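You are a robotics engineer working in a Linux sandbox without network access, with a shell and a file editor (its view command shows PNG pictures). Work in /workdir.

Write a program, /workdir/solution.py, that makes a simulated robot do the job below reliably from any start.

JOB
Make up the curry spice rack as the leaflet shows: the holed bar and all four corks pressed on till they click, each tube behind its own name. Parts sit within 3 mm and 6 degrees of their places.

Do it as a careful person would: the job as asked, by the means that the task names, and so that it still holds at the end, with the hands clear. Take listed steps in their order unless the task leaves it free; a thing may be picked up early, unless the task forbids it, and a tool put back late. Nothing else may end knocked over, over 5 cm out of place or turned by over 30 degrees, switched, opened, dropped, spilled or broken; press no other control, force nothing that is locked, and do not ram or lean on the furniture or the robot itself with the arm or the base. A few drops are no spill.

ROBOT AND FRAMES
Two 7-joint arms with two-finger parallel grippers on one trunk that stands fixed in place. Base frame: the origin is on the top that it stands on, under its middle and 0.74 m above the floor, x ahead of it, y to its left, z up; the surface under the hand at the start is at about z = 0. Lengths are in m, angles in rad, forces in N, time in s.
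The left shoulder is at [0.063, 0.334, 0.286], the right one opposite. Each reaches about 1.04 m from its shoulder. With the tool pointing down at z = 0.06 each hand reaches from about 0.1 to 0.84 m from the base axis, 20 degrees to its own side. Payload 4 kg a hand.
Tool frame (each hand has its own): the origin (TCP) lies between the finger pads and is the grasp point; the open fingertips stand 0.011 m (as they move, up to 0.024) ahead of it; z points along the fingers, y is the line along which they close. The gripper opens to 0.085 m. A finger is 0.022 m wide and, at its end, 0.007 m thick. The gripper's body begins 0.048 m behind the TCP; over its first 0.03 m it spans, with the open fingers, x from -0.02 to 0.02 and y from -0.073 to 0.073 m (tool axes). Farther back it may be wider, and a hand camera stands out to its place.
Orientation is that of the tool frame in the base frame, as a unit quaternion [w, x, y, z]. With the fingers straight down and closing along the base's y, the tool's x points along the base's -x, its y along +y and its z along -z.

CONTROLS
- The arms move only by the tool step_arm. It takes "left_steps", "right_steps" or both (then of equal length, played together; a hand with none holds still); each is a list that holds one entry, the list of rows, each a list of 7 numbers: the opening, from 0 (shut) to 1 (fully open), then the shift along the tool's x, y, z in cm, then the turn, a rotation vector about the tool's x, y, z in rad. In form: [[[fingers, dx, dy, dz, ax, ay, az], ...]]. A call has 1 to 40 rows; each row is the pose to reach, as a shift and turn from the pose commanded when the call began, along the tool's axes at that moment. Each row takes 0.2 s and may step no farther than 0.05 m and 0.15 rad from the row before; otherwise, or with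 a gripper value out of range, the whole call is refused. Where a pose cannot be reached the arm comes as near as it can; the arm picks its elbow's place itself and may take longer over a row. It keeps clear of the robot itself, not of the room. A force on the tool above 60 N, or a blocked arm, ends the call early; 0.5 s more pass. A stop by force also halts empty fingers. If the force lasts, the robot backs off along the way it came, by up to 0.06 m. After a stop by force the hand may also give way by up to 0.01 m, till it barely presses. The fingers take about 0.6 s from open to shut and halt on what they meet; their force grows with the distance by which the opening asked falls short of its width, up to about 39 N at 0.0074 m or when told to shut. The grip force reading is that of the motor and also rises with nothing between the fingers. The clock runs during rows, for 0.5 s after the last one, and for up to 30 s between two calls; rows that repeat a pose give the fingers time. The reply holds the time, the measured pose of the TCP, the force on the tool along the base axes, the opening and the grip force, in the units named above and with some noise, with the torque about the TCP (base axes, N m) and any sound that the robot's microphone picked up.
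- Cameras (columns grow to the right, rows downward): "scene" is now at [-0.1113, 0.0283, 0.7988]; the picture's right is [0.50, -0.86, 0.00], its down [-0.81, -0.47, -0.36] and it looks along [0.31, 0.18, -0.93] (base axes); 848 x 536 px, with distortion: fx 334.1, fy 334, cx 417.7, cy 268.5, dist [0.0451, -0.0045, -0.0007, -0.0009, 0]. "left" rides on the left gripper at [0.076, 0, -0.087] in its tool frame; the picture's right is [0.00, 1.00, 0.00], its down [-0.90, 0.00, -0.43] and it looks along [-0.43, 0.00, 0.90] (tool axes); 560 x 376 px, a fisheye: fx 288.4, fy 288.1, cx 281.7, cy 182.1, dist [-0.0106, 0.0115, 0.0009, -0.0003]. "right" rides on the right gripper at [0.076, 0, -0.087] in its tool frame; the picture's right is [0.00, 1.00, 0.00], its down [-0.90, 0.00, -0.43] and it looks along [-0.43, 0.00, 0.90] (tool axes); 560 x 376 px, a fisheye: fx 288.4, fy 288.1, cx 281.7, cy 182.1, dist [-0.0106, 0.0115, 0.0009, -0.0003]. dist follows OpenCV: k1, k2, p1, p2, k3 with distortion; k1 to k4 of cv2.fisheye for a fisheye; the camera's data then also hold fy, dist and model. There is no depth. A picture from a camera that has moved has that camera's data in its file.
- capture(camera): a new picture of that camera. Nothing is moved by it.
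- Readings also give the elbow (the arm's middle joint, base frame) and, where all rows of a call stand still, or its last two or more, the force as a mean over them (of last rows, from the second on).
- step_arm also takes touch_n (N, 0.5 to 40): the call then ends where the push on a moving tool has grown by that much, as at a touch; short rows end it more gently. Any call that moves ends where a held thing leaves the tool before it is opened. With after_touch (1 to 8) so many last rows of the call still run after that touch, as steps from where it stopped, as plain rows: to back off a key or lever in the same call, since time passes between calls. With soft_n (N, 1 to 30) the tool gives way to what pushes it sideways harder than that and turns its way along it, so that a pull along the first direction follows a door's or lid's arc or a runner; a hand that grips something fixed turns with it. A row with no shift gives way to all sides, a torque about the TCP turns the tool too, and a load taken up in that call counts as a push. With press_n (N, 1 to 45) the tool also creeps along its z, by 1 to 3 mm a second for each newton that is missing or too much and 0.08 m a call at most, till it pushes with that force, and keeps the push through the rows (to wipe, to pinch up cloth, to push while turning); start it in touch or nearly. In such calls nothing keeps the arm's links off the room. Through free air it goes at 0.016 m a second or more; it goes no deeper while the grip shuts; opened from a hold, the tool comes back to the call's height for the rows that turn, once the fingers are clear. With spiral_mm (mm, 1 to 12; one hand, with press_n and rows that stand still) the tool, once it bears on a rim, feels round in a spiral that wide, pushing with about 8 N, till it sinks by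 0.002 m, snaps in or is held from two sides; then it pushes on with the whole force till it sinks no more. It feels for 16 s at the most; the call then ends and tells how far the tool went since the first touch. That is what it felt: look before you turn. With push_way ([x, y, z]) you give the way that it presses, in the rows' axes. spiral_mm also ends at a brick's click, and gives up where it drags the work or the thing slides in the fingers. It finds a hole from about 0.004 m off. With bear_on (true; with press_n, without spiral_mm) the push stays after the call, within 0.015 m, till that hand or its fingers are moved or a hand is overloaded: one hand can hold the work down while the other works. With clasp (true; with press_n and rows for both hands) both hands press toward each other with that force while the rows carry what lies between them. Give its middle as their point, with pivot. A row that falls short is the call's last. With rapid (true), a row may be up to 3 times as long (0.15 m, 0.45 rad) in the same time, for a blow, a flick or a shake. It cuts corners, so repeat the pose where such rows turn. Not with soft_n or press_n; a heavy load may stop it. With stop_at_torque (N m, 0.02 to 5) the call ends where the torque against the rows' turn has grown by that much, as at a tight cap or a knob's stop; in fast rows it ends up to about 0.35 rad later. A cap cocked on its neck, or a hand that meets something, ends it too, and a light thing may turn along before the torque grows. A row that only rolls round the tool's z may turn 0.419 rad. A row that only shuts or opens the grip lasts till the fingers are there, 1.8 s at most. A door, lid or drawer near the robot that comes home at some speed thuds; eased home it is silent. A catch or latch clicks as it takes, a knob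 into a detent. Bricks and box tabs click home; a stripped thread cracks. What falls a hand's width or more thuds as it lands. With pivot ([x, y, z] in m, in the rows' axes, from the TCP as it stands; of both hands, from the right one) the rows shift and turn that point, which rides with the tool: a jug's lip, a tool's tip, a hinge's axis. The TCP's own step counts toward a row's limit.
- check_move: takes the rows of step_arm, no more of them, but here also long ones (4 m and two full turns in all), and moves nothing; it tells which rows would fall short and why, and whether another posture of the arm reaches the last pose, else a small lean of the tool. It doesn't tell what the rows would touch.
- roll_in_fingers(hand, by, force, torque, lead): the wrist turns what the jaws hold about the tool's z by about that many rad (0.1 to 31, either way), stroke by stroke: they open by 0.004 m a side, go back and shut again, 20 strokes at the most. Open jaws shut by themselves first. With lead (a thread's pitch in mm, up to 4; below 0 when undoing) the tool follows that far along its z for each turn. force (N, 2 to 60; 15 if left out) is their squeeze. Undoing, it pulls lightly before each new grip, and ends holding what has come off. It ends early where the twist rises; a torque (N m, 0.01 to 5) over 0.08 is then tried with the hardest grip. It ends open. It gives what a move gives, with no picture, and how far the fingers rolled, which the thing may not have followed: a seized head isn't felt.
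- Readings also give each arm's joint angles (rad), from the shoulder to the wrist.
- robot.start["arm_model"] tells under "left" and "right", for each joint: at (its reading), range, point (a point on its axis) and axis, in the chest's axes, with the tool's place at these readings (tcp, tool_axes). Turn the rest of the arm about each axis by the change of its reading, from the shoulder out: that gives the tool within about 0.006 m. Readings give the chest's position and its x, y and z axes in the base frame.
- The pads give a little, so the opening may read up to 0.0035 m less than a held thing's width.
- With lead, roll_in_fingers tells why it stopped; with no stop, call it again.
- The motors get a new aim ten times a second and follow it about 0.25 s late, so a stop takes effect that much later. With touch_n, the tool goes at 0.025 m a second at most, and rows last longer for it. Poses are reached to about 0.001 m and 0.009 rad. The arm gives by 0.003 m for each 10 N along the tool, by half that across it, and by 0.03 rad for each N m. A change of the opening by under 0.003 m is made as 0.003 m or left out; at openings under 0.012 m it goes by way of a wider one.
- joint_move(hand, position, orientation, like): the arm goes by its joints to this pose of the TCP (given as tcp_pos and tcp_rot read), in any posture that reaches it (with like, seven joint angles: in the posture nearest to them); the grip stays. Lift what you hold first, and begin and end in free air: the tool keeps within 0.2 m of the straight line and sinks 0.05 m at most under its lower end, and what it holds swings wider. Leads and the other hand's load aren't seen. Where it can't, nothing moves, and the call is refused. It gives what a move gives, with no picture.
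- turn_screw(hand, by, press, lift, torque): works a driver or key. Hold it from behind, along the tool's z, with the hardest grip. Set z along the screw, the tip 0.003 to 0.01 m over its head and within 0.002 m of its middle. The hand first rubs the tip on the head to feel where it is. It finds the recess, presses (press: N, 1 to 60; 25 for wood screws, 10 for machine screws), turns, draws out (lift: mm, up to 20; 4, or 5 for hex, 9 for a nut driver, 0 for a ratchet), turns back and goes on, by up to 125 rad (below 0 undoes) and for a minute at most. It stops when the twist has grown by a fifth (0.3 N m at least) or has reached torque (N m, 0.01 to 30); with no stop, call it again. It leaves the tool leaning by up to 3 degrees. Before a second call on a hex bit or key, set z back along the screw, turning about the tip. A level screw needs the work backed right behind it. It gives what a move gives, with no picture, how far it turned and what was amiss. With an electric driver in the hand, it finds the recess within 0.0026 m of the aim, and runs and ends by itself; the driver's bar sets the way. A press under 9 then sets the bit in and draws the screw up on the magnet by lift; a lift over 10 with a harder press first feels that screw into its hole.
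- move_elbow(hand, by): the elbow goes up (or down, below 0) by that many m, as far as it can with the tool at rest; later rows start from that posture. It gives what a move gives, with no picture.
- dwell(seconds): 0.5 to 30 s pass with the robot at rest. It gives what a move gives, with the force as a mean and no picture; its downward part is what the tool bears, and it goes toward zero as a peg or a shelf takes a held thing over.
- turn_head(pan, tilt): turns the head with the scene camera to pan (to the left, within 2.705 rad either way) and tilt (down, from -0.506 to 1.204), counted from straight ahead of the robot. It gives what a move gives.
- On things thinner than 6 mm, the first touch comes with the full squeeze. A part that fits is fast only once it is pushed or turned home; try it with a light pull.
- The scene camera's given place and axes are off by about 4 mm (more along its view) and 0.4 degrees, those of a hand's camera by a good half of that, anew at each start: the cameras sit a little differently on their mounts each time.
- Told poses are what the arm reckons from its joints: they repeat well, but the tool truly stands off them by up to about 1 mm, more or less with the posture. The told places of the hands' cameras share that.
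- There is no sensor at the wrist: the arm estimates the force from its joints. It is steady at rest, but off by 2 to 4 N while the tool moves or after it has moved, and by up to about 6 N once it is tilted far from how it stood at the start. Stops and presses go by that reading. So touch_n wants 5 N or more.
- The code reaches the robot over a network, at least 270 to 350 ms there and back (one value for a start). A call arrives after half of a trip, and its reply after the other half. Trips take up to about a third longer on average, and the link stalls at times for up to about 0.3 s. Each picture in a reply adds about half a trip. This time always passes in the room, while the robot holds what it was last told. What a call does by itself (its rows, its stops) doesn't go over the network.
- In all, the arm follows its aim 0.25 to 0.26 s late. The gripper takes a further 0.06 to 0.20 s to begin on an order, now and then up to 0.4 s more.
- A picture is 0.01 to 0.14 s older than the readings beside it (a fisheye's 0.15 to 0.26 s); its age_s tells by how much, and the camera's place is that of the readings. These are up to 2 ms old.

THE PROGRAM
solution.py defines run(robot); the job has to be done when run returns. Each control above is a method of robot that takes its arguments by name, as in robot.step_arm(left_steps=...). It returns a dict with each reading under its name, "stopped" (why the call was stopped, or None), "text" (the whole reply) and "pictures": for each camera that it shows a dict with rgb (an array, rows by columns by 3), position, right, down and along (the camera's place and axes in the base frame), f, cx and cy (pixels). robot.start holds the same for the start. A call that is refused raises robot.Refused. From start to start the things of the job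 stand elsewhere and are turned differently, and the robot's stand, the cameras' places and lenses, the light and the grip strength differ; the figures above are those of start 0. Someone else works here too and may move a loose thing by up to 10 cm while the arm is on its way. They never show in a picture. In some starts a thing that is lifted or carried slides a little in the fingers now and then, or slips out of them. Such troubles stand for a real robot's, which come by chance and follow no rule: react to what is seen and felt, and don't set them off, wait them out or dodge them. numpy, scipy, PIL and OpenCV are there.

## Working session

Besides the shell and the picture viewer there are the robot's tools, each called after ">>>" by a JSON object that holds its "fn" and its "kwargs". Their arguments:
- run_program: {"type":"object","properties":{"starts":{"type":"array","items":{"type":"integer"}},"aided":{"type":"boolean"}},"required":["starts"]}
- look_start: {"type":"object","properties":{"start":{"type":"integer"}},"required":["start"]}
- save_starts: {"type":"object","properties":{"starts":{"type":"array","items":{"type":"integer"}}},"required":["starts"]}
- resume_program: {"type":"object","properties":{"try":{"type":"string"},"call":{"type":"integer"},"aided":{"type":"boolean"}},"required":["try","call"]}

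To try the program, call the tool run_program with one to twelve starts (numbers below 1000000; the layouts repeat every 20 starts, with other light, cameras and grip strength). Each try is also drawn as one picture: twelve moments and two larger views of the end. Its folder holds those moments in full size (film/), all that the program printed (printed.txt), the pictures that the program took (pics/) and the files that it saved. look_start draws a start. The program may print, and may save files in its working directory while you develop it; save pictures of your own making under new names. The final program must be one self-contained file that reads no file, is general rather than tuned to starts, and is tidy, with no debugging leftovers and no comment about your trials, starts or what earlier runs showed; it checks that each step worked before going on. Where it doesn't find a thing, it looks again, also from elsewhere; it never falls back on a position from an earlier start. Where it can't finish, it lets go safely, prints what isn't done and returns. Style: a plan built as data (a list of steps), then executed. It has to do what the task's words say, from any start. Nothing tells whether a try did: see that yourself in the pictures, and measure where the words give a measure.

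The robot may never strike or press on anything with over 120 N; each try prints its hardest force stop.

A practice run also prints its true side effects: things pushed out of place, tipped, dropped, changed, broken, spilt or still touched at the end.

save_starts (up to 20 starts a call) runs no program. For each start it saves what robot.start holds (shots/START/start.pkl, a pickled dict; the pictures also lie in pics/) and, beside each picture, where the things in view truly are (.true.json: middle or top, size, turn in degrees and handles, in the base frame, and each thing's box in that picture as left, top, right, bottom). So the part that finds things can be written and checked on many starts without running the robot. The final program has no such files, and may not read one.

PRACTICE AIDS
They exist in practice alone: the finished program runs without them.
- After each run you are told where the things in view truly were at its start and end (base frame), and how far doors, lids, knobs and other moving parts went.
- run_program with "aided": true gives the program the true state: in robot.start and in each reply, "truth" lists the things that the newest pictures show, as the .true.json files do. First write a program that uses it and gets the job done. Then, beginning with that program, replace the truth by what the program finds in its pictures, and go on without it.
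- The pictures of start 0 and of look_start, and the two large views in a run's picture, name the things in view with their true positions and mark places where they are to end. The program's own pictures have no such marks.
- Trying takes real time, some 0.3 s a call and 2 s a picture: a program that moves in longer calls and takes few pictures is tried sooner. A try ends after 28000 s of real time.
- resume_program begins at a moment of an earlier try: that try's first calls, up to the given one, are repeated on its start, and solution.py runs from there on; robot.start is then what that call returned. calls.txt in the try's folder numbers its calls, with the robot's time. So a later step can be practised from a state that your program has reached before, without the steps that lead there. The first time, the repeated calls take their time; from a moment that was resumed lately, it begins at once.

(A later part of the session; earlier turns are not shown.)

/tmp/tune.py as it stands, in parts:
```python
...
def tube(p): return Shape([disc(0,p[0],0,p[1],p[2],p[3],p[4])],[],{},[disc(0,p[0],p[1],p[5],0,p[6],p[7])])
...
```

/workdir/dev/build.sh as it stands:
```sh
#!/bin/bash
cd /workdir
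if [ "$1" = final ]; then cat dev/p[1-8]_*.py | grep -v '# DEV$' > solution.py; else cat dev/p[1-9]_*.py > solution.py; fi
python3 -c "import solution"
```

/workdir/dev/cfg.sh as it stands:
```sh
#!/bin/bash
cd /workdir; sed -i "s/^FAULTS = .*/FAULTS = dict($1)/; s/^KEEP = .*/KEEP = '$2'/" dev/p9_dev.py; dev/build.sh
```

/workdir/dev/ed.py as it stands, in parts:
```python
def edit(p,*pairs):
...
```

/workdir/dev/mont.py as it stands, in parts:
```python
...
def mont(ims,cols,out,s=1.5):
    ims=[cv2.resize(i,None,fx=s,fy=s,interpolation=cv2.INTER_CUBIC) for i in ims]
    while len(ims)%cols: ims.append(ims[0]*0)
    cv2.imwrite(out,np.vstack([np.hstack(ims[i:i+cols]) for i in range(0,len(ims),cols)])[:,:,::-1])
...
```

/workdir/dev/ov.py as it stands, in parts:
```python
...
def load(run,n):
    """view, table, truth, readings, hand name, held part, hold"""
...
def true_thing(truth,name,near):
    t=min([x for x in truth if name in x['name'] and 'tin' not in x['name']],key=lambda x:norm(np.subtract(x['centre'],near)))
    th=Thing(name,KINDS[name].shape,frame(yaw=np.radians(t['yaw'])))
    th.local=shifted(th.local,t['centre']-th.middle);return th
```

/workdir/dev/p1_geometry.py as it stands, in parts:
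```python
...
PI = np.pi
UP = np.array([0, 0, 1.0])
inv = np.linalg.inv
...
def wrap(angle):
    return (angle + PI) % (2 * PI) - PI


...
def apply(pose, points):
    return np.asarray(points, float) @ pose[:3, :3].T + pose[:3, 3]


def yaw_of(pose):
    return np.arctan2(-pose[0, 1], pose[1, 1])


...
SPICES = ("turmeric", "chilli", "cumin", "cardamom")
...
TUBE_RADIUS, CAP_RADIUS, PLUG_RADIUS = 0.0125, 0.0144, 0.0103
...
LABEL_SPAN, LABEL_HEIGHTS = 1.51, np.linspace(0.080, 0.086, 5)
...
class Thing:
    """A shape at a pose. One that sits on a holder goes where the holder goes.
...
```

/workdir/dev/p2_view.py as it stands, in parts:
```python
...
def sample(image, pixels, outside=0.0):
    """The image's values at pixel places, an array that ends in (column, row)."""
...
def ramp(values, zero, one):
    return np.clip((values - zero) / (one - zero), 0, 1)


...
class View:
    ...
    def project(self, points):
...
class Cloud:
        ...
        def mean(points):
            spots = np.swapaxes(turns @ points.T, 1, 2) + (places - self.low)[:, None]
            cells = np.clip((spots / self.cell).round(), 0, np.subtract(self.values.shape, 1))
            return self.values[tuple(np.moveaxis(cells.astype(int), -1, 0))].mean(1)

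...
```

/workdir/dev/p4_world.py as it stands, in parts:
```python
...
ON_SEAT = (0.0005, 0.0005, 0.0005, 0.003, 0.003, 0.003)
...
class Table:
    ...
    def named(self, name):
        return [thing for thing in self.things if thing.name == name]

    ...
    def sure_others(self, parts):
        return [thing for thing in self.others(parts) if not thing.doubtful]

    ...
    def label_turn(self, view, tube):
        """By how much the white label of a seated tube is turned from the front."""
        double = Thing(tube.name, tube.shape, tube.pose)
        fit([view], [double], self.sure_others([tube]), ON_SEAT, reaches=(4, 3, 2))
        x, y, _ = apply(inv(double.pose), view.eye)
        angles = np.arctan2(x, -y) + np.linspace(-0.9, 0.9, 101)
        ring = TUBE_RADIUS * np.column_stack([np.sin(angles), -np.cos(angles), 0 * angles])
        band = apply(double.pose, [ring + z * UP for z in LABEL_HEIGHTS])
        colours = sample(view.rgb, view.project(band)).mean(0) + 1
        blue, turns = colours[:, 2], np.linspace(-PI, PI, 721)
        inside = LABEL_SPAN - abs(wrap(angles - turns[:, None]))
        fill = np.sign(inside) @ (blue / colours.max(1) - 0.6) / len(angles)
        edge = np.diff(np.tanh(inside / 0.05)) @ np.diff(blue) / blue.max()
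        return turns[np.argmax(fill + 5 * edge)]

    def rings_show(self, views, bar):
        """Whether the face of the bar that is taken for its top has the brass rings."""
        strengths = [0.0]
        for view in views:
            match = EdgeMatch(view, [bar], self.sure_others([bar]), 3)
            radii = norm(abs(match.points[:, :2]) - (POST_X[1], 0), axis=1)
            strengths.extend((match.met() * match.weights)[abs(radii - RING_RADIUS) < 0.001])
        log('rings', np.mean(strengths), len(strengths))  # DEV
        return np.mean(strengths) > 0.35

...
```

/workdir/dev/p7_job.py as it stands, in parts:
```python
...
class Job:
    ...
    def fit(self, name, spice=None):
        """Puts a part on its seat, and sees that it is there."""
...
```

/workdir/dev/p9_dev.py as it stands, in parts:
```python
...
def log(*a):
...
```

```bash
cd /workdir/dev; cat p6_grasp.py
```

```text
# ---------------------------------------------------------------- choosing grasps

# How a part is taken and put: its width; the height on it that the pads take, and how far
# the fingertips reach past that; the yaws of the hand on it; the yaws that it may have on
# its seat, each with a cost; and how far over its seat it first meets what takes it.
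Handling = namedtuple("Handling", "width height depth spins seatings entry")
ACROSS_ROW = [turn + skew for turn in (0, PI) for skew in (0, -PI / 6, PI / 6)]
ALL_ROUND = np.arange(24) * PI / 12
HANDLING = {
    "bar": Handling(BAR_WIDTH, 0.006, 0.0045, (0, PI), {0: 0, PI: 0}, PIN_TOP - POST_TOP),
    "cork": Handling(2 * CAP_RADIUS, 0.020, 0.0065, ALL_ROUND,
                     {turn: abs(np.sin(turn)) for turn in ACROSS_ROW}, PLUG_HEIGHT),
    **dict.fromkeys(SPICES, Handling(2 * TUBE_RADIUS, 0.090, 0.006, ACROSS_ROW, {0: 0, PI: 8},
                                     POST_TOP + BAR_HEIGHT - POCKET_FLOOR))}
LEANS = np.arange(-3, 4) * 0.17
WIDE_LEANS = np.arange(-6, 7) * 0.16
FINGER_ROOM, BACK_OFF, OVER_SEAT, OUT_OF_BLOCK = 0.013, 0.04, 0.045, 0.085

# A place for the pads on a part: the point, the hand's yaw, the width there, how far the
# fingertips go past it, the change of lean that brings the part nearer to upright, how far
# the hand may lean after that, how much wider than the part the fingers open, and a cost.
Grip = namedtuple("Grip", "point yaw width depth righting lean room cost",
                  defaults=(0, 1.0, FINGER_ROOM, 0))
# A way to take a part: the tool's pose, the part's pose in it, and the shift that lifts it.
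Grasp = namedtuple("Grasp", "cost hand part grip tool hold lift")


def plain_grips(part):
    handling = HANDLING[part.name]
    return [Grip(apply(part.pose, handling.height * UP), yaw_of(part.pose) + spin,
                 handling.width, handling.depth) for spin in handling.spins]


def fallen_bar_grips(bar):
    """Grips across the bar, and with a finger in each of two holes."""
    length, breadth, thickness = bar.pose[:3, :3].T
    for sign, x in itertools.product((-1, 1), WEB_X[1:-1]):
        yaw = np.arctan2(sign * length[1], sign * length[0])
        across = frame(yaw=yaw)[:3, 1]
        width = BAR_WIDTH * abs(breadth @ across) + BAR_HEIGHT * abs(thickness @ across)
        if not 0.4 < abs(breadth[2]) < 0.8:
            yield Grip(bar.middle + x / 2 * length, yaw, width, 0.0045 + 0.016 * abs(breadth[2]),
                       -np.arcsin(sign * length[2]))
        if abs(length[2]) < 0.2:
            roll = np.arctan(thickness @ across / (thickness[2] + 1e-9))
            yield Grip(bar.middle + x * length, yaw + PI / 2, WEB_WIDTH, 0.003, roll,
                       lean=0.12, room=0.007, cost=10)


def fallen_round_grips(part):
    handling, axis = HANDLING[part.name], part.pose[:3, 2]
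    heading = np.arctan2(axis[1], axis[0])
    if part.name != "cork":
        places = [(height, handling.width) for height in (0.09, 0.075, 0.06, 0.045)]
    elif axis[2] < -0.8:
        places = [(PLUG_HEIGHT / 3, 2 * PLUG_RADIUS)]
    else:
        places = [(handling.height, handling.width)]
    upended = abs(axis[2]) > 0.98
    for (height, width), yaw in itertools.product(
            places, ALL_ROUND[::2] if upended else (heading, heading + PI)):
        tilt = np.arctan2(axis @ frame(yaw=yaw)[:3, 0], axis[2])
        for righting in [tilt] if abs(tilt) < 2 else [wrap(tilt - PI / 2), wrap(tilt + PI / 2)]:
            yield Grip(apply(part.pose, height * UP), yaw, width, handling.depth, righting)


def righting_grips(part):
    """Grips by which a fallen part can be brought nearer to upright."""
    return fallen_bar_grips(part) if part.name == "bar" else fallen_round_grips(part)


def shifting_grips(part):
    """Grips that only get a part out of a tight place, as it lies."""
    for grip in righting_grips(part):
        yield grip._replace(righting=0)
    if part.name == "cork":
        hull = np.vstack(part.hulls()) - part.middle
        for yaw, aside in itertools.product(ALL_ROUND, (0, -0.006, 0.006)):
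            heading, across = frame(yaw=yaw)[:3, :2].T
            low, high = min(hull @ across), max(hull @ across)
            yield Grip(part.middle + aside * heading + (low + high) / 2 * across, yaw, high - low,
                       0.004, cost=3 + 400 * (abs(aside) + high - low - CORK_HEIGHT))


def pose_cost(table, hand, tool, lift, opening, ignored):
    """How unfit a pose is for taking or putting a part; infinite if impossible."""
    poses = [tool, shifted(tool, lift)]
    strain, points = max(map(hand.strain, poses)), hand_points(round(opening, 3))
    heights = apply(tool, points)[:, 2] + 0.1 * np.minimum(points[:, 2], 0)
    if np.isinf(strain) or heights.min() < 0.001:
        return np.inf
    gap = min(table.clearance(apply(pose, points), ignored, 0.02) for pose in poses)
    if gap < 0.002:
        return np.inf
    return strain + 4 * abs(lean_of(tool)) + 8 * ramp(gap, 0.02, 0.002) ** 2


def grasps(rig, part, grips, leans):
    """The ways in which a hand can take a part by one of the grips."""
    ignored = [part] + [hand.load for hand in rig.hands]
    for grip, hand, lean in itertools.product(grips, rig.hands, leans):
        tips = tool_pose(grip.point, grip.yaw, lean) @ frame(grip.depth * UP)
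        sunk = 0.0015 + 0.011 * abs(np.sin(lean)) - tips[2, 3]
        tool = shifted(tips, max(sunk, 0) * UP) @ frame(-tip_reach(grip.width) * UP)
        lift = OUT_OF_BLOCK * UP if part.holder else -BACK_OFF * tool[:3, 2]
        points = hand_points(round(grip.width, 3))
        if (abs(lean + grip.righting) < grip.lean
                and part.distance(apply(tool, points[points[:, 2] < -0.04])) > 0.003):
            cost = pose_cost(rig.table, hand, tool, lift, grip.width + grip.room, ignored)
            if np.isfinite(cost):
                yield Grasp(cost + grip.cost, hand, part, grip, tool, inv(tool) @ part.pose, lift)


def seatings(table, hand, part, hold, seat):
    """The ways to put a part, held so, on a seat: (cost, yaw on the seat), the best first."""
    handling = HANDLING[part.name]
    costs = [(extra + pose_cost(table, hand, seat.pose @ frame(yaw=turn) @ inv(hold),
                                (handling.entry + 0.02) * UP, handling.width + FINGER_ROOM,
                                [part, seat.holder]), turn)
             for turn, extra in handling.seatings.items()]
    return sorted(pair for pair in costs if np.isfinite(pair[0]))


def moves_to_seat(rig, part, seat):
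    """The ways for one hand to take a standing part to a seat: (cost, grasp, the tool there)."""
    known = {}
    for grasp in grasps(rig, part, plain_grips(part), LEANS):
        hand = grasp.hand
        if part.name == "cork":
            grasp = grasp._replace(hold=grasp.hold @ frame(yaw=grasp.grip.yaw - yaw_of(part.pose)))
        key = hand, tuple(grasp.hold.round(3).flat)
        if key not in known:
            known[key] = seatings(rig.table, hand, part, grasp.hold, seat)
        for cost, turn in known[key][:2]:
            put = seat.pose @ frame(yaw=turn) @ inv(grasp.hold)
            swing = abs(hand.polar(put)[3] - hand.polar(grasp.tool)[3])
            yield grasp.cost + cost + 0.15 * swing + abs(grasp.hold[0, 1]), grasp, put


def restings(table, hand, part, hold, lean, places):
    """The ways to set a part, held so, down on the table: (cost, tool), the best first.

    A round part that has to lie is best laid across the arm's reach, to be stood up from there.
    """
    held = Thing("", part.shape, hold)
    hull, opening = np.vstack(held.hulls()), HANDLING[part.name].width + FINGER_ROOM
    tips = np.array(grid((-0.013, 0.013), (0,), tip_reach(0) + 0.001))
    found = []
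    for (rank, place), yaw in itertools.product(enumerate(places), ALL_ROUND[::2]):
        tool = tool_pose((0, 0, 0), yaw, lean)
        x, y, _ = place - apply(tool, held.middle)
        tool = shifted(tool, (x, y, -apply(tool, np.vstack([hull, tips]))[:, 2].min()))
        gap = table.clearance(apply(tool, hull), [part])
        cost = pose_cost(table, hand, tool, BACK_OFF * UP, opening, [part])
        outward = (place - hand.shoulder)[:2]
        cost += 6 * (part.name != "bar") * abs((tool @ hold)[:2, 2] @ outward) / norm(outward)
        if np.isfinite(cost) and gap > 0.008:
            found.append((cost + 0.5 * rank + 4 * ramp(gap, 0.05, 0.008), tool))
    return sorted(found, key=lambda pair: pair[0])


def moves_to_table(rig, part, grips):
    """The ways to take a part to a free place: (cost, grasp, the tool there)."""
    places = rig.table.free_places(part)
    ranked = sorted(grasps(rig, part, grips(part), WIDE_LEANS),
                    key=lambda g: g.cost + 4 * abs(lean_of(g.tool) + g.grip.righting))
    for grasp in ranked[:40]:
        lean = lean_of(grasp.tool) + grasp.grip.righting
        for cost, put in restings(rig.table, grasp.hand, part, grasp.hold, lean, places)[:1]:
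            yield grasp.cost + cost, grasp, put


def pressings(rig, part):
    """The ways to set the shut fingers on top of a fitted part: (cost, hand, tool)."""
    top = 2 * apply(inv(part.pose), part.middle)
    for hand, spin, lean in itertools.product(rig.hands, ACROSS_ROW, LEANS):
        tips = part.pose @ tool_pose(top + 0.011 * abs(np.sin(lean)) * UP, spin, lean)
        tool = tips @ frame((-0.008 * np.sign(lean), 0, -tip_reach(0)))
        yield pose_cost(rig.table, hand, tool, 0.03 * UP, 0, [part]) + 10 * abs(lean), hand, tool


def widest_swing(table, hand, tube, tool):
    """How far either way from a pose a hand can turn about a seated tube."""
    def is_free(turn):
        pose = about(tube.place, frame(yaw=turn)) @ tool
        return pose_cost(table, hand, pose, OVER_SEAT * UP, 2 * TUBE_RADIUS + FINGER_ROOM,
                         [tube, tube.holder]) < np.inf

    return next((swing for swing in (0.5, 0.25, 0.1) if is_free(swing) and is_free(-swing)), 0)


def turnings(rig, tube):
    """The ways to take a seated tube to turn it: (cost, hand, tool)."""
    for grasp in grasps(rig, tube, plain_grips(tube), LEANS):
        swing = widest_swing(rig.table, grasp.hand, tube, grasp.tool)
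        if swing:
            yield grasp.cost - swing, grasp.hand, grasp.tool


def can_be_righted(rig, part, pose):
    """Whether a part that is left at a pose stands, or can be taken from there to be stood up."""
    if part.name == "bar" or pose[2, 2] > 0.9:
        return True
    double = Thing(part.name, part.shape, pose)
    return any(grasp.cost < 5 for grasp in grasps(rig, double, righting_grips(double), WIDE_LEANS))


def best_move(rig, moves, tried):
    """The grasp of the best move that the arm finds it can carry through, or None.

    A grasp that is like those tried before counts as worse.
    """
    def badness(move):
        cost, grasp, _ = move
        repeats = sum(other.hand is grasp.hand and norm((other.tool - grasp.tool)[:3, 3]) < 0.015
                      and norm(turn_of(inv(other.tool) @ grasp.tool)) < 0.2 for other in tried)
        return cost + 6 * max(repeats - grasp.part.stands, 0)

    for _, grasp, put in sorted(moves, key=badness)[:40]:
        hand, lifted = grasp.hand, shifted(grasp.tool, grasp.lift)
        log('grasp', hand.name, round(_, 2), hand.polar(grasp.tool).round(2), hand.polar(put).round(2))  # DEV
        height = TRAVEL_HEIGHT + 0.07 * (grasp.part.name in SPICES)
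        if hand.can_follow(rig.way(hand, lifted) + [grasp.tool, lifted]
                           + arc(hand, lifted, put, height)):
            return grasp
    return None
```

```bash
cd /workdir; cat dev/lg.sh dev/show.py dev/ov.py dev/ed.py dev/t_label.py dev/t_loc.py; grep -n "label\|SETBACK\|DROPPED" runs/019_start7/log.txt | cut -c1-220
```

```text
#!/bin/bash
# lg.sh run from to
awk -F'[][ ]' -v a=$2 -v b=$3 '$2>=a && $2<=b' /workdir/runs/$1/log.txt | grep -vE "guess|refine (tin|leaflet|block)${4:+|$4}" | cut -c1-170
import sys,pickle,glob
sys.path.append('/workdir/dev')
from mont import *
run=glob.glob(f'/workdir/runs/{sys.argv[1]}*')[0]
ims=[]
for n in sys.argv[2:]:
    last,o=pickle.load(open(f'{run}/cap{int(n):03d}.pkl','rb'))
    name,p=list(o['pictures'].items())[0]
    im=np.ascontiguousarray(p['rgb'] if name=='scene' else p['rgb'][::-1,::-1]).copy()
    if name=='scene' and len(sys.argv)>3: im=cv2.resize(im,(560,376))
    cv2.putText(im,f'{n} {name}',(5,15),0,.5,(255,255,0),1)
    ims.append(im)
n=len(ims)
mont(ims,1 if n==1 else 2 if n<=4 else 3,'/tmp/m.png',2 if n==1 else 1.4 if n<=4 else 1)
import sys,pickle,glob,re
sys.path.append('/workdir/dev');sys.path.append('/workdir')
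import solution
from solution import *
from mont import mont
np.set_printoptions(suppress=True,linewidth=200)
class FakeHand:
    def __init__(s,y): s.shoulder=np.array([0.063,y,0.286])
def load(run,n):
    """view, table, truth, readings, hand name, held part, hold"""
    run=glob.glob(f'/workdir/runs/{run}')[0] if run[0]!='/' else run
    l,o=pickle.load(open(f'{run}/cap{n:03d}.pkl','rb'));h=list(o['pictures'])[0];st=l['state']
    g=None
    if h=='scene':
        v=View(o['pictures'][h]); v.told=shifted(v.told,st['shift'])
    else:
        w,x,y,z=l[h+'_tcp_rot'];T=frame(l[h+'_tcp_pos']);T[:3,:3]=Rotation.from_quat([x,y,z,w]).as_matrix()
        g=Thing('gripper',gripper_shape(l[h+'_gripper_width']),T)
        v=View(o['pictures'][h],st['mounts'][h=='right'],g)
    table=Table([FakeHand(.334),FakeHand(-.334)]);held=None
    for name,local,holder,doubt in st['things']:
        t=Thing(name,KINDS[name].shape,local);t.doubtful=doubt;table.things.append(t)
    for t,(_,_,holder,_) in zip(table.things,st['things']):
        if holder=='hand': t.holder=g;held=t
        elif holder is not None: t.holder=table.things[holder]
    solution.TRUTH[:]=o.get('truth') or []
    return v,table,o.get('truth'),l,h,held,st['hold']
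def overlay(v,parts,others=(),s=5,box=None,draw=True):
    m=EdgeMatch(v,parts,others,2);px=v.project(apply(parts[0].pose,m.points))
    im=cv2.resize(v.lens['rgb'],None,fx=s,fy=s,interpolation=cv2.INTER_CUBIC)
    if draw:
      for p,ok in zip(px,m.met()):
        cv2.circle(im,tuple(((p+.5)*s-.5).round().astype(int).tolist()),1,(0,255,0) if ok else (255,0,255),-1)
    c=(px.min(0)+px.max(0))/2;w,h=box or (100,200)
    im=cv2.getRectSubPix(im,(w*s,h*s),tuple((c*s).round().tolist()))
    return np.ascontiguousarray(im[::-1,::-1])
def true_thing(truth,name,near):
    t=min([x for x in truth if name in x['name'] and 'tin' not in x['name']],key=lambda x:norm(np.subtract(x['centre'],near)))
    th=Thing(name,KINDS[name].shape,frame(yaw=np.radians(t['yaw'])))
    th.local=shifted(th.local,t['centre']-th.middle);return th
def edit(p,*pairs):
    p='/workdir/dev/'+p
    s=open(p).read()
    for a,b in pairs:
        if isinstance(a,tuple):
            assert s.count(a[0])==1,(p,a[0],s.count(a[0]))
            i=s.index(a[0]);j=s.index(a[1],i)
            s=s[:i]+b+s[j:]
            continue
        assert s.count(a)==1,(p,a,s.count(a))
        s=s.replace(a,b)
    open(p,'w').write(s)
import sys; sys.path.append('/workdir/dev')
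from ov import *
solution.log=lambda *a:None
E=[]
for r in sorted(glob.glob('/workdir/runs/'+sys.argv[1])):
  out=[]
  for line in open(r+'/log.txt'):
    m=re.match(r'\[(\d+) .*seat (turmeric|chilli|cumin|cardamom) q=0.[6-9].* 0.0(7|69) *\] d',line)
    if not m: continue
    n,name=int(m[1]),m[2]
    v,tb,truth,*_=load(r,n)
    if not truth: continue
    T=true_thing(truth,name,(0,0,0));tube=tb.named(name)[0]
    if tube.holder is None: continue
    tr=np.degrees(wrap(yaw_of(T.pose)-yaw_of(tube.pose)));est=np.degrees(tb.label_turn(v,tube))
    out.append(f'{n}:{tr:.0f}/{est-tr:+.1f}');E.append(est-tr)
  print(r[-11:],*out)
print(np.std(np.clip(E,-5,5)))
import sys; sys.path.append('/workdir/dev')
from ov import *
import os
G=[]
def lg(*a):
    if 'guess' in a[0]: G.append((a[2]-.06*a[5],a[1].middle.copy(),a[1].pose[2,2]))
solution.log=lg
for r in sorted(glob.glob('/workdir/runs/'+sys.argv[2])):
  caps=sorted(int(f.split('cap')[-1][:-4]) for f in glob.glob(r+'/cap*.pkl'));k=0
  for line in open(r+'/log.txt'):
    m=re.match(r'\[(\d+) .*locate (%s) '%sys.argv[1],line)
    if not m: continue
    k+=1
    if k>int(sys.argv[3]): break
    n,name=int(m[1]),m[2]
    ns=[c for c in caps if c<=n][-3:]
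    L=[load(r,c) for c in ns];tb,truth=L[-1][1:3]
    if not truth: continue
    part=[t for t in tb.named(name) if t.doubtful][:1]
    if not part: continue
    part=part[0];G.clear()
    ok=tb.locate([l[0] for l in L],part)
    t=min([x for l in L for x in l[2] if name in x['name'] and 'tin' not in x['name']],key=lambda x:norm(x['centre']-part.middle))
    right=lambda g:norm(g[1]-t['centre'])<.005 and abs(g[2]-np.cos(np.radians(t['tilt'])))<.3
    print(r[-11:],n,name,ok,t['tilt'],'err',round(norm(part.middle-t['centre'])*1000),'right',round(max([g[0] for g in G if right(g)]+[0]),2),'wrong',round(max([g[0] for g in G if not right(g)]+[0]),2),flush=True)
79:[53 119s] SETBACK things round the bar are no longer as they were
137:[108 233s] STEP turn the turmeric label to the front
139:[111 236s] label turmeric q=2.00 at [0.213 0.045 0.07 ] d=[0. 0. 0.] r=[0. 0. 0.] ERR [-0.5  0.  -0.5] yaw -0.1 tilt 0/0.0 0.5
159:[127 274s] SETBACK the chilli slipped out of the fingers
160:[131 285s] DROPPED chilli [([0.357, -0.048, 0.013], 90)]
323:[203 476s] STEP turn the chilli label to the front
325:[206 479s] label chilli q=29.50 at [0.219 0.007 0.07 ] d=[0. 0. 0.] r=[0. 0. 0.] ERR [-0.2  1.5 -0.5] yaw 89.8 tilt 0/0.0 0.5
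327:[213 491s] label chilli q=0.00 at [0.219 0.007 0.07 ] d=[0. 0. 0.] r=[0. 0. 0.] ERR [-0.4  0.5 -0.5] yaw -60.2 tilt 0/0.0 0.5
353:[236 547s] STEP turn the cumin label to the front
355:[239 551s] label cumin q=0.00 at [ 0.224 -0.03   0.07 ] d=[0. 0. 0.] r=[0. 0. 0.] ERR [ 0.2  1.8 -0.5] yaw -0.2 tilt 0/0.0 0.5
381:[263 606s] STEP turn the cardamom label to the front
383:[266 608s] label cardamom q=8.00 at [ 0.229 -0.068  0.07 ] d=[0. 0. 0.] r=[0. 0. 0.] ERR [ 0.3 -0.  -0.5] yaw -8.2 tilt 0/0.0 0.5
385:[273 619s] label cardamom q=0.00 at [ 0.229 -0.068  0.07 ] d=[0. 0. 0.] r=[0. 0. 0.] ERR [ 0.1 -0.2 -0.5] yaw -0.2 tilt 0/0.0 0.5
438:[323 727s] SETBACK the cork slipped out of the fingers
439:[326 736s] DROPPED cork [([0.107, -0.075, 0.013], 180), ([0.059, -0.014, 0.013], 180)]
1664:[1064 2543s] SETBACK no cork can be found
1814:[1171 2800s] SETBACK no cork can be found
1964:[1279 3060s] SETBACK no cork can be found
2128:[1396 3343s] SETBACK no cork can be found
2291:[1513 3627s] SETBACK no cork can be found
2440:[1620 3883s] SETBACK no cork can be found
2607:[1724 4120s] SETBACK no cork can be found
2769:[1841 4402s] SETBACK no cork can be found
```

```bash
cd /workdir; python3 dev/show.py 019_start7 111 206 213 239
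```

```text
(no output)
```

View /tmp/m.png

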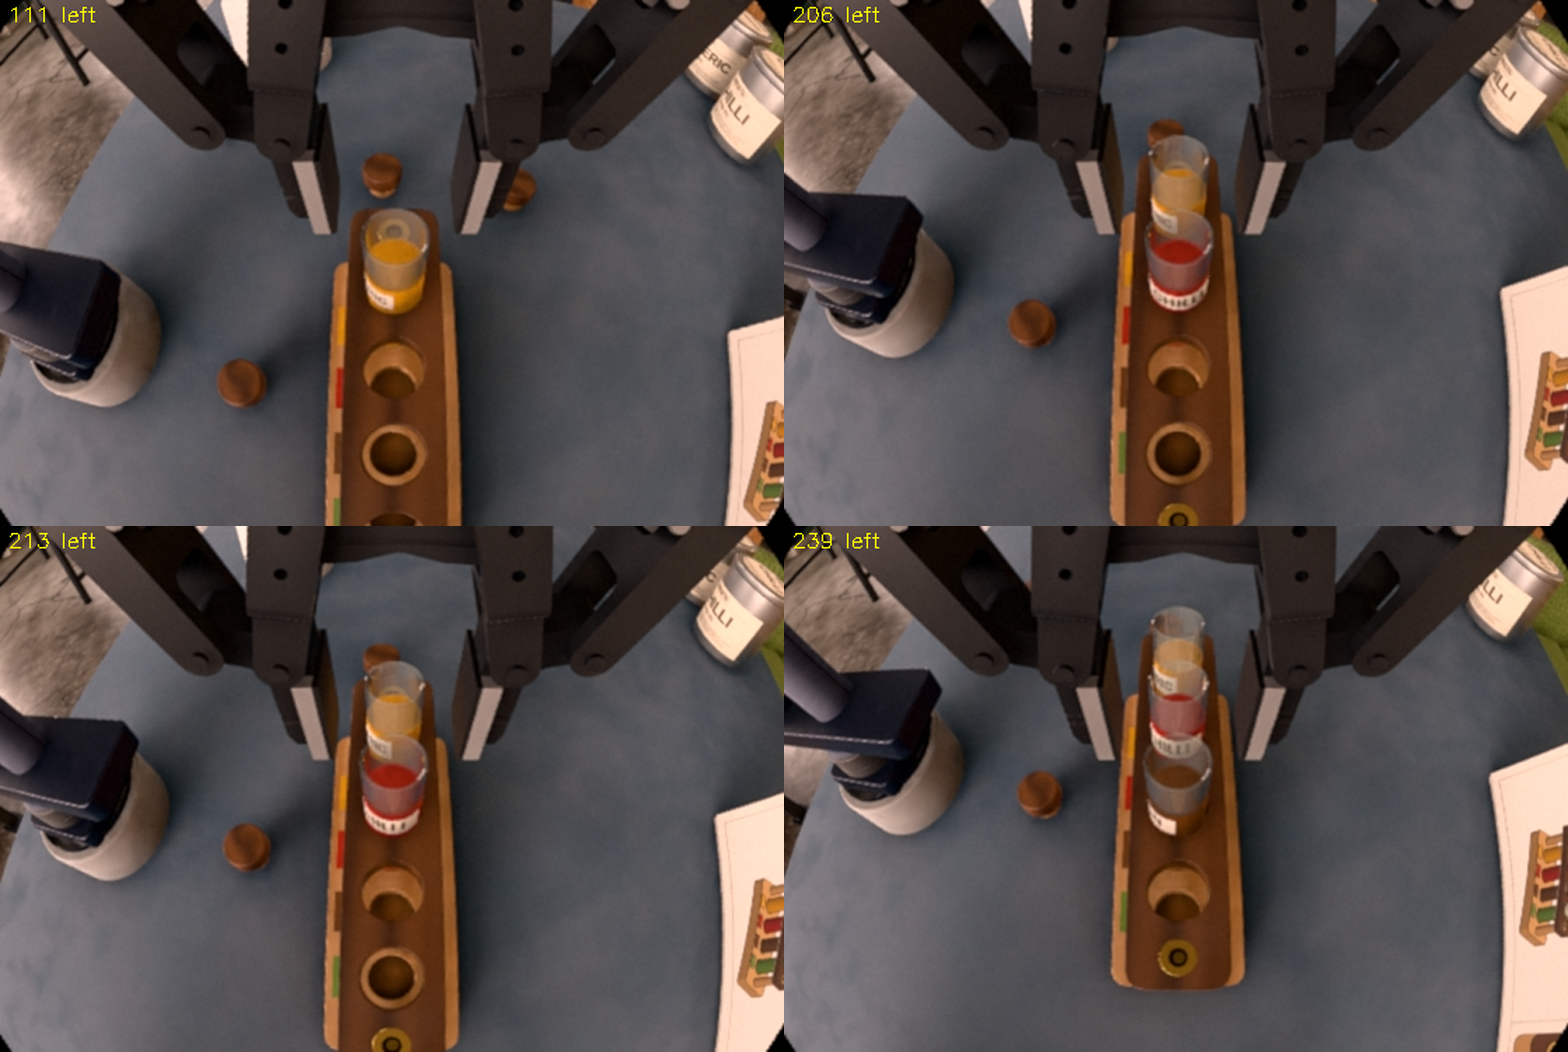

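```bash
cd /workdir; cat > dev/t_label2.py <<'E'
import sys; sys.path.append('/workdir/dev')
from ov import *
solution.log=lambda *a:None
E=[]
for r in sorted(glob.glob('/workdir/runs/'+sys.argv[1])):
  out=[]
  for line in open(r+'/log.txt'):
    m=re.match(r'\[(\d+) .*\] label (turmeric|chilli|cumin|cardamom) ',line)
    if not m: continue
    n,name=int(m[1]),m[2]
    v,tb,truth,*_=load(r,n)
    if not truth: continue
    T=true_thing(truth,name,(0,0,0));tube=tb.named(name)[0]
    if tube.holder is None: continue
    tr=np.degrees(wrap(yaw_of(T.pose)-yaw_of(tube.pose)));est=np.degrees(tb.label_turn(v,tube))
    if abs(est-tr)>2.5: out.append(f'{n}:{tr:.0f}/{est-tr:+.1f}')
    E.append(est-tr)
  print(r[-11:],*out)
print(len(E),np.std(np.clip(E,-5,5)))
E
python3 dev/t_label2.py '01[789]_*' | tail -30
python3 - <<'E'
import sys; sys.path.append('/workdir/dev')
from ed import edit
edit('p4_world.py',("""        fill = np.sign(inside) @ (blue / colours.max(1) - 0.6) / len(angles)
        edge = np.diff(np.tanh(inside / 0.05)) @ np.diff(blue) / blue.max()
        return turns[np.argmax(fill + 5 * edge)]
""","""        rough = turns[np.argmax(np.sign(inside) @ (blue / colours.max(1) - 0.6))]
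        edge = np.diff(np.tanh(inside / 0.05)) @ np.diff(blue)
        return turns[np.argmax(np.where(abs(wrap(turns - rough)) < 0.25, edge, -np.inf))]
"""))
E
dev/cfg.sh "" ""; python3 dev/t_label2.py '01[789]_*' | tail -30
```

```text
/017_start0 166:-122/+76.1 173:-77/+31.3
/017_start1
017_start25
017_start26 184:1/-3.2
017_start27
/017_start8 125:8/+2.6
018_start20 132:-0/+4.6 139:-4/+3.7 166:180/-357.1 173:-122/+78.4 180:-78/+34.8
018_start22
018_start23
018_start24
018_start28 124:-0/+3.9 131:-4/+3.4 156:-0/-2.6
018_start29
/018_start5
/018_start7
/019_start2 164:79/-58.9 171:60/-39.9
019_start20 159:-180/+357.6 166:123/-86.8 173:86/-41.4
019_start23 213:85/+50.0 253:-0/+2.9
019_start24
019_start25 155:-158/+2.6 162:-100/+53.1 169:-53/+6.7 209:7/+2.6
019_start28 124:-7/+3.7 131:-4/+2.7
/019_start7 206:90/-60.7 213:60/-60.2
/019_start9
133 2.155221525211459
/017_start0 166:-122/-11.9 173:-77/-57.7
/017_start1 132:-3/+39.3
017_start25
017_start26 184:1/-3.2
017_start27
/017_start8 125:8/+2.6
018_start20 132:-0/+43.6 139:-4/+3.7 166:180/-357.1 173:-122/-9.6 180:-78/-61.7
018_start22
018_start23
018_start24
018_start28 124:-0/+43.4 131:-4/+52.4 156:-0/-2.6
018_start29
/018_start5
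/018_start7
/019_start2 164:79/-37.9 171:60/-6.4
019_start20 159:-180/+213.6 166:123/-87.3 173:86/-41.9
019_start23 213:85/-46.5 253:-0/+2.9
019_start24
019_start25 155:-158/+40.6 162:-100/-34.9 169:-53/-91.8 209:7/+2.6
019_start28 124:-7/+48.7 131:-4/+42.7
/019_start7 206:90/-41.7 213:60/-18.2
/019_start9
133 2.4127509766187716
```

```bash
cd /workdir; cat > /tmp/l3.py <<'E'
import sys; sys.path.append('/workdir/dev')
from ov import *
solution.log=lambda *a:None
R=[]
for r in sorted(glob.glob('/workdir/runs/01[789]_*')):
  for line in open(r+'/log.txt'):
    m=re.match(r'\[(\d+) .*\] label (turmeric|chilli|cumin|cardamom) ',line)
    if not m: continue
    n,name=int(m[1]),m[2]
    view,tb,truth,*_=load(r,n)
    if not truth: continue
    T=true_thing(truth,name,(0,0,0));tube=tb.named(name)[0]
    if tube.holder is None: continue
    tr=wrap(yaw_of(T.pose)-yaw_of(tube.pose))
    double = Thing(tube.name, tube.shape, tube.pose)
    fit([view], [double], tb.sure_others([tube]), ON_SEAT, reaches=(4, 3, 2))
    x, y, _ = apply(inv(double.pose), view.eye)
    angles = np.arctan2(x, -y) + np.linspace(-0.9, 0.9, 101)
    ring = TUBE_RADIUS * np.column_stack([np.sin(angles), -np.cos(angles), 0 * angles])
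    band = apply(double.pose, [ring + z * UP for z in LABEL_HEIGHTS])
    px=view.project(band)
    col=sample(view.rgb,px); tabl=np.median(view.rgb[view.colours['table']>.9],0)
    R.append((r[-11:],n,name,tr,angles,col,tabl,sample(view.colours['spice'],px)))
pickle.dump(R,open('/tmp/lab.pkl','wb'))
E
python3 /tmp/l3.py; cat > /tmp/l4.py <<'E'
import sys; sys.path.append('/workdir/dev')
from ov import *
R=pickle.load(open('/tmp/lab.pkl','rb'))
for name in SPICES:
  A={k:[] for k in ('ri','ro','wi','wo','si','so','bi','bo')}
  for r,n,nm,tr,angles,col,tabl,sp in R:
    if nm!=name: continue
    ins=LABEL_SPAN-abs(wrap(angles-tr)); c=col.mean(0)+1
    ratio=c[:,2]/c.max(1); w=c/tabl; wr=w[:,2]/w.max(1); b=col[...,2].max(0)/tabl[2]
    for k,m in (('i',ins>.15),('o',ins<-.15)):
        if m.sum()>10: A['r'+k].append(ratio[m].mean());A['w'+k].append(wr[m].mean());A['s'+k].append(sp.mean(0)[m].mean());A['b'+k].append(b[m].mean())
  print(name,*[f'{k} {np.percentile(v,[0,50,100]).round(2)}' for k,v in A.items()],sep='\n   ')
E
python3 /tmp/l4.py
```

```text
turmeric
   ri [0.6  0.74 0.93]
   ro [0.01 0.02 0.04]
   wi [0.33 0.59 0.71]
   wo [0.01 0.01 0.03]
   si [0.03 0.16 0.99]
   so [1. 1. 1.]
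   bi [0.63 1.94 2.4 ]
   bo [0.01 0.04 0.11]
chilli
   ri [0.35 0.74 0.96]
   ro [0.02 0.02 0.18]
   wi [0.2  0.57 0.7 ]
   wo [0.01 0.02 0.11]
   si [0.   0.21 1.  ]
   so [0.98 1.   1.  ]
   bi [0.32 1.31 2.47]
   bo [0.01 0.05 0.3 ]
cumin
   ri [0.54 0.78 0.94]
   ro [0.03 0.06 0.19]
   wi [0.39 0.63 0.73]
   wo [0.02 0.04 0.13]
   si [0.   0.08 0.97]
   so [0.98 1.   1.  ]
   bi [0.41 1.95 2.61]
   bo [0.01 0.06 0.26]
cardamom
   ri [0.67 0.82 0.96]
   ro [0.04 0.15 0.33]
   wi [0.4  0.61 0.7 ]
   wo [0.03 0.14 0.28]
   si [0.   0.12 0.95]
   so [0.97 1.   1.  ]
   bi [0.46 1.33 2.57]
   bo [0.01 0.16 0.51]
```

```bash
cd /workdir; python3 - <<'E'
import sys; sys.path.append('/workdir/dev')
from ed import edit
edit('p4_world.py',("""        rough = turns[np.argmax(np.sign(inside) @ (blue / colours.max(1) - 0.6))]
""","""        rough = turns[np.argmax(np.sign(inside) @ (ramp(blue / colours.max(1), 0.25, 0.5) - 0.5))]
"""))
E
dev/cfg.sh "" ""; python3 dev/t_label2.py '01[789]_*' | tail -30
```

```text
/017_start0 166:-122/-11.9 173:-77/-57.7 212:-0/-7.2
/017_start1
017_start25
017_start26 184:1/-3.2
017_start27
/017_start8 125:8/+2.6
018_start20 132:-0/+4.1 139:-4/+3.7 166:180/-357.1 173:-122/-9.6 180:-78/-61.7 219:-0/-21.9
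018_start22
018_start23 193:10/-6.8
018_start24
018_start28 124:-0/+3.9 131:-4/+52.4 156:-0/-2.6 188:-0/-25.6
018_start29
/018_start5
/018_start7
/019_start2 164:79/-37.9 171:60/-6.4
019_start20 159:-180/+357.6 166:123/-87.3 173:86/-41.9 214:1/-4.7 221:-2/-3.6
019_start23 213:85/-46.5 253:-0/+2.9
019_start24 181:-1/-18.4
019_start25 155:-158/+2.6 162:-100/-34.9 169:-53/-91.8 209:7/+2.6
019_start28 124:-7/+3.7 131:-4/+2.7
/019_start7 206:90/-41.7 213:60/-18.2
/019_start9
133 2.4919780590062133
```

```bash
cd /workdir; cat > /tmp/l5.py <<'E'
import sys; sys.path.append('/workdir/dev')
from ov import *
R=pickle.load(open('/tmp/lab.pkl','rb'))
ims=[]
for r,n,nm,tr,angles,col,tabl,sp in R:
    if (r[-7:],n) in [('_start0',212),('start20',219),('start23',193),('start28',131),('start28',188),('start24',181),('start20',214),('_start7',206),('_start7',213),('start20',166)]:
        im=cv2.resize(col[::-1].astype(np.uint8),(505,60),interpolation=cv2.INTER_NEAREST)
        ins=LABEL_SPAN-abs(wrap(angles-tr))
        bar=np.repeat(np.repeat((ins>0)[None,:,None]*np.array([120,120,120],np.uint8),5,1),20,0)
        im=np.ascontiguousarray(np.vstack([bar,im]));cv2.putText(im,f'{r} {n} {nm}',(5,14),0,.5,(255,255,0),1);ims.append(im)
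mont(ims,2,'/tmp/m.png',1)
E
python3 /tmp/l5.py
```

```text
(no output)
```

View /tmp/m.png

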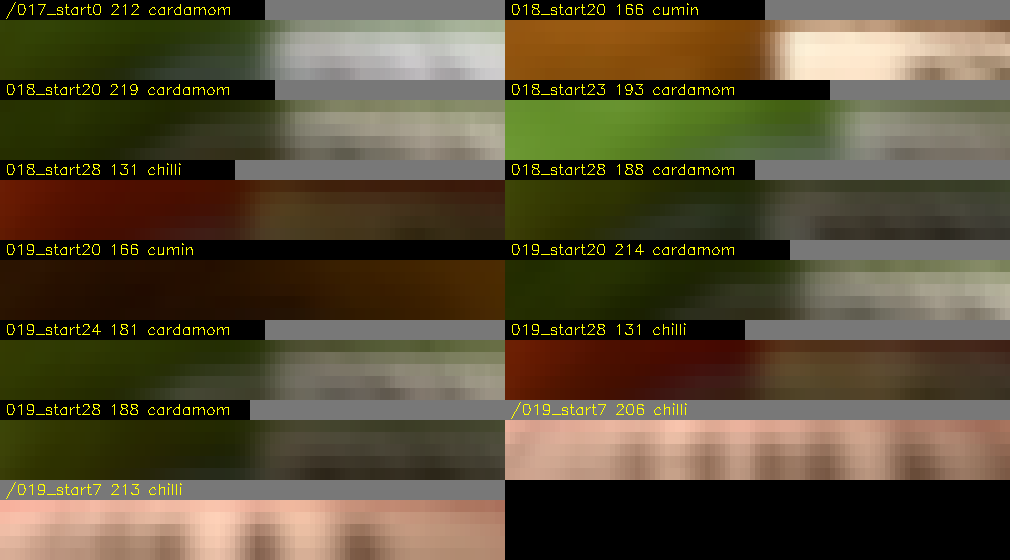

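```bash
cd /workdir; python3 - <<'E'
import sys; sys.path.append('/workdir/dev')
from ed import edit
edit('p4_world.py',(("        colours = sample(view.rgb, view.project(band))","    def rings_show"),
"""        colours = sample(view.rgb, view.project(band)).mean(0) + 1
        # Closing the narrow dark gaps wipes the label's letters out.
        blue = cv2.morphologyEx(colours, cv2.MORPH_CLOSE, np.ones((15, 1)))[:, 2]
        turns = np.linspace(-PI, PI, 721)
        inside = LABEL_SPAN - abs(wrap(angles - turns[:, None]))
        fill = np.sign(inside) @ (colours[:, 2] / colours.max(1) - 0.45) / len(angles)
        edge = np.diff(np.tanh(inside / 0.05)) @ np.diff(blue) / blue.max()
        return turns[np.argmax(fill + 3 * edge)]

"""))
E
dev/cfg.sh "" ""; python3 dev/t_label2.py '01[789]_*' | tail -30
```

```text
/017_start0 166:-122/+76.1 173:-77/+30.3
/017_start1
017_start25
017_start26 184:1/-3.2
017_start27
/017_start8 125:8/+2.6
018_start20 132:-0/+4.1 139:-4/+3.7 166:180/-357.1 173:-122/+78.4 180:-78/+34.8
018_start22
018_start23
018_start24
018_start28 124:-0/+3.9 131:-4/+3.4 156:-0/-2.6
018_start29
/018_start5
/018_start7
/019_start2 164:79/-41.4 171:60/-4.4
019_start20 159:-180/+357.6 166:123/-86.8 173:86/-41.4
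019_start23 213:85/+50.0 253:-0/+2.9
019_start24
019_start25 155:-158/+2.6 162:-100/+52.6 169:-53/+6.7 209:7/+2.6
019_start28 124:-7/+3.7 131:-4/+2.7
/019_start7 206:90/-61.7 213:60/-42.2
/019_start9
133 2.1204058078112955
```

```bash
cd /workdir; dev/lg.sh 019_start7 900 1064 'refine|grasp' | head -80
```

```text
[903 2183s] seek cork q=0.52 at [0.    0.    0.013] d=[0. 0. 0.] r=[0. 0. 0.] ERR [-59.  14.   0.] yaw -14.0 tilt 180/0.0
[906 2187s] seek cork q=0.52 at [0.    0.    0.013] d=[0. 0. 0.] r=[0. 0. 0.] ERR [-59.  14.   0.] yaw -14.0 tilt 180/0.0
[909 2191s] seek cork q=0.52 at [0.    0.    0.013] d=[0. 0. 0.] r=[0. 0. 0.] ERR [-59.  14.   0.] yaw -14.0 tilt 180/0.0
[912 2195s] seek cork q=0.52 at [0.    0.    0.013] d=[0. 0. 0.] r=[0. 0. 0.] ERR [-59.  14.   0.] yaw -14.0 tilt 180/0.0
[915 2200s] seek cork q=0.52 at [0.    0.    0.013] d=[0. 0. 0.] r=[0. 0. 0.] ERR [-59.  14.   0.] yaw -14.0 tilt 180/0.0
[929 2229s] held cork q=0.92 at [ 0.283 -0.021  0.178] d=[-0.3 -0.5 -0.2] r=[-0. -0. -0.] ERR [-0.4  1.5  0.2] yaw 14.1 tilt 0/0.1 [0.92 0.82 0.83 0.13 0.15]
[931 2231s] held cork q=0.90 at [ 0.284 -0.022  0.161] d=[-0.1 -0.   0.1] r=[ 0. -0.  0.] ERR [-0.4  1.1 -0.5] yaw 14.5 tilt 0/0.1 [0.9  0.8  0.82 0.16 0.14]
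[933 2237s] short 1.2 True [-0.1 -1.2 -0.6]
[936 2240s]   seat cork q=0.85 at [ 0.224 -0.03   0.127] d=[-0.3  0.2  0.2] r=[-0. -0.  0.] ERR [-0.2  1.  -0.8] yaw 13.8 tilt 0/0.0
[936 2240s] STEP press the cumin tube's cork on
[943 2250s] HEARD snap
[943 2250s] press 15 [ 0.4  2.1 15.9] [-0.1 -0.4 -0.2] 1
[944 2252s] STEP put a cork on the cardamom tube
[948 2261s] seek cork q=0.52 at [0.    0.    0.013] d=[0. 0. 0.] r=[0. 0. 0.] ERR [-59.  14.   0.] yaw -14.0 tilt 180/0.0
[950 2264s] seek cork q=0.52 at [0.    0.    0.013] d=[0. 0. 0.] r=[0. 0. 0.] ERR [-59.  14.   0.] yaw -14.0 tilt 180/0.0
[952 2267s] seek cork q=0.52 at [0.    0.    0.013] d=[0. 0. 0.] r=[0. 0. 0.] ERR [-59.  14.   0.] yaw -14.0 tilt 180/0.0
[956 2278s] seek cork q=0.74 at [ 0.064 -0.014  0.013] d=[ 64. -14.   0.] r=[0. 0. 0.] ERR [5. 0. 0.] yaw -14.0 tilt 180/0.0
[965 2299s]   seat cork q=0.00 at [ 0.224 -0.03   0.127] d=[0. 0. 0.] r=[ 0.  0. -0.] ERR [-0.2  1.7  0. ] yaw 13.7 tilt 0/0.0
[974 2322s]   seat cork q=0.00 at [ 0.224 -0.03   0.127] d=[0. 0. 0.] r=[ 0.  0. -0.] ERR [-0.2  1.7  0. ] yaw 13.7 tilt 0/0.0
[977 2328s] seek cork q=0.57 at [ 0.069 -0.007  0.013] d=[69.5 -6.6  0. ] r=[0. 0. 0.] ERR [10.5  7.4  0. ] yaw -14.0 tilt 180/0.0
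[986 2348s]   seat cork q=0.00 at [ 0.224 -0.031  0.127] d=[0. 0. 0.] r=[ 0.  0. -0.] ERR [-0.2  1.4  0. ] yaw 13.9 tilt 0/0.0
[989 2354s] seek cork q=0.52 at [0.    0.    0.013] d=[0. 0. 0.] r=[0. 0. 0.] ERR [-59.  14.   0.] yaw -14.0 tilt 180/0.0
[992 2358s] seek cork q=0.52 at [0.    0.    0.013] d=[0. 0. 0.] r=[0. 0. 0.] ERR [-59.  14.   0.] yaw -14.0 tilt 180/0.0
[995 2362s] seek cork q=0.52 at [0.    0.    0.013] d=[0. 0. 0.] r=[0. 0. 0.] ERR [-59.  14.   0.] yaw -14.0 tilt 180/0.0
[1004 2383s]   seat cork q=0.00 at [ 0.224 -0.03   0.127] d=[0. 0. 0.] r=[0. 0. 0.] ERR [-0.3  2.1  0. ] yaw 13.7 tilt 0/0.0
[1007 2393s] seek tin q=0.49 at [0.6   0.332 0.06 ] d=[-3.1  0.4  0. ] r=[0. 0. 0.] ERR [-4.1  1.8  0. ] yaw -86.0 tilt 0/0.0
[1007 2393s] seek cork q=0.52 at [0.    0.    0.013] d=[0. 0. 0.] r=[0. 0. 0.] ERR [-59.  14.   0.] yaw -14.0 tilt 180/0.0
[1010 2398s] seek tin q=0.30 at [0.625 0.444 0.06 ] d=[0. 0. 0.] r=[0. 0. 0.] ERR [12.  -6.1  0. ] yaw 85.0 tilt 0/0.0
[1010 2398s] seek cork q=0.52 at [0.    0.    0.013] d=[0. 0. 0.] r=[0. 0. 0.] ERR [-59.  14.   0.] yaw -14.0 tilt 180/0.0
[1015 2413s] seek cork q=0.67 at [ 0.064 -0.012  0.013] d=[ 64.1 -12.    0. ] r=[0. 0. 0.] ERR [5.1 2.  0. ] yaw -14.0 tilt 180/0.0
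[1027 2446s]   seat cork q=0.00 at [ 0.224 -0.031  0.127] d=[0. 0. 0.] r=[0. 0. 0.] ERR [0.  1.4 0. ] yaw 14.2 tilt 0/0.0
[1032 2466s] seek cork q=0.66 at [ 0.063 -0.015  0.013] d=[ 63.4 -15.4   0. ] r=[0. 0. 0.] ERR [ 4.4 -1.4  0. ] yaw -14.0 tilt 180/0.0
[1044 2498s]   seat cork q=0.00 at [ 0.224 -0.03   0.127] d=[0. 0. 0.] r=[0. 0. 0.] ERR [-0.4  1.7  0. ] yaw 14.2 tilt 0/0.0
[1050 2519s] seek cork q=0.52 at [0.    0.    0.013] d=[0. 0. 0.] r=[0. 0. 0.] ERR [-59.  14.   0.] yaw -14.0 tilt 180/0.0
[1053 2523s] seek cork q=0.52 at [0.    0.    0.013] d=[0. 0. 0.] r=[0. 0. 0.] ERR [-59.  14.   0.] yaw -14.0 tilt 180/0.0
[1056 2528s] seek cork q=0.52 at [0.    0.    0.013] d=[0. 0. 0.] r=[0. 0. 0.] ERR [-59.  14.   0.] yaw -14.0 tilt 180/0.0
[1059 2531s] seek cork q=0.52 at [0.    0.    0.013] d=[0. 0. 0.] r=[0. 0. 0.] ERR [-59.  14.   0.] yaw -14.0 tilt 180/0.0
[1062 2537s] seek cork q=0.52 at [0.    0.    0.013] d=[0. 0. 0.] r=[0. 0. 0.] ERR [-59.  14.   0.] yaw -14.0 tilt 180/0.0
[1064 2543s] SETBACK no cork can be found
```

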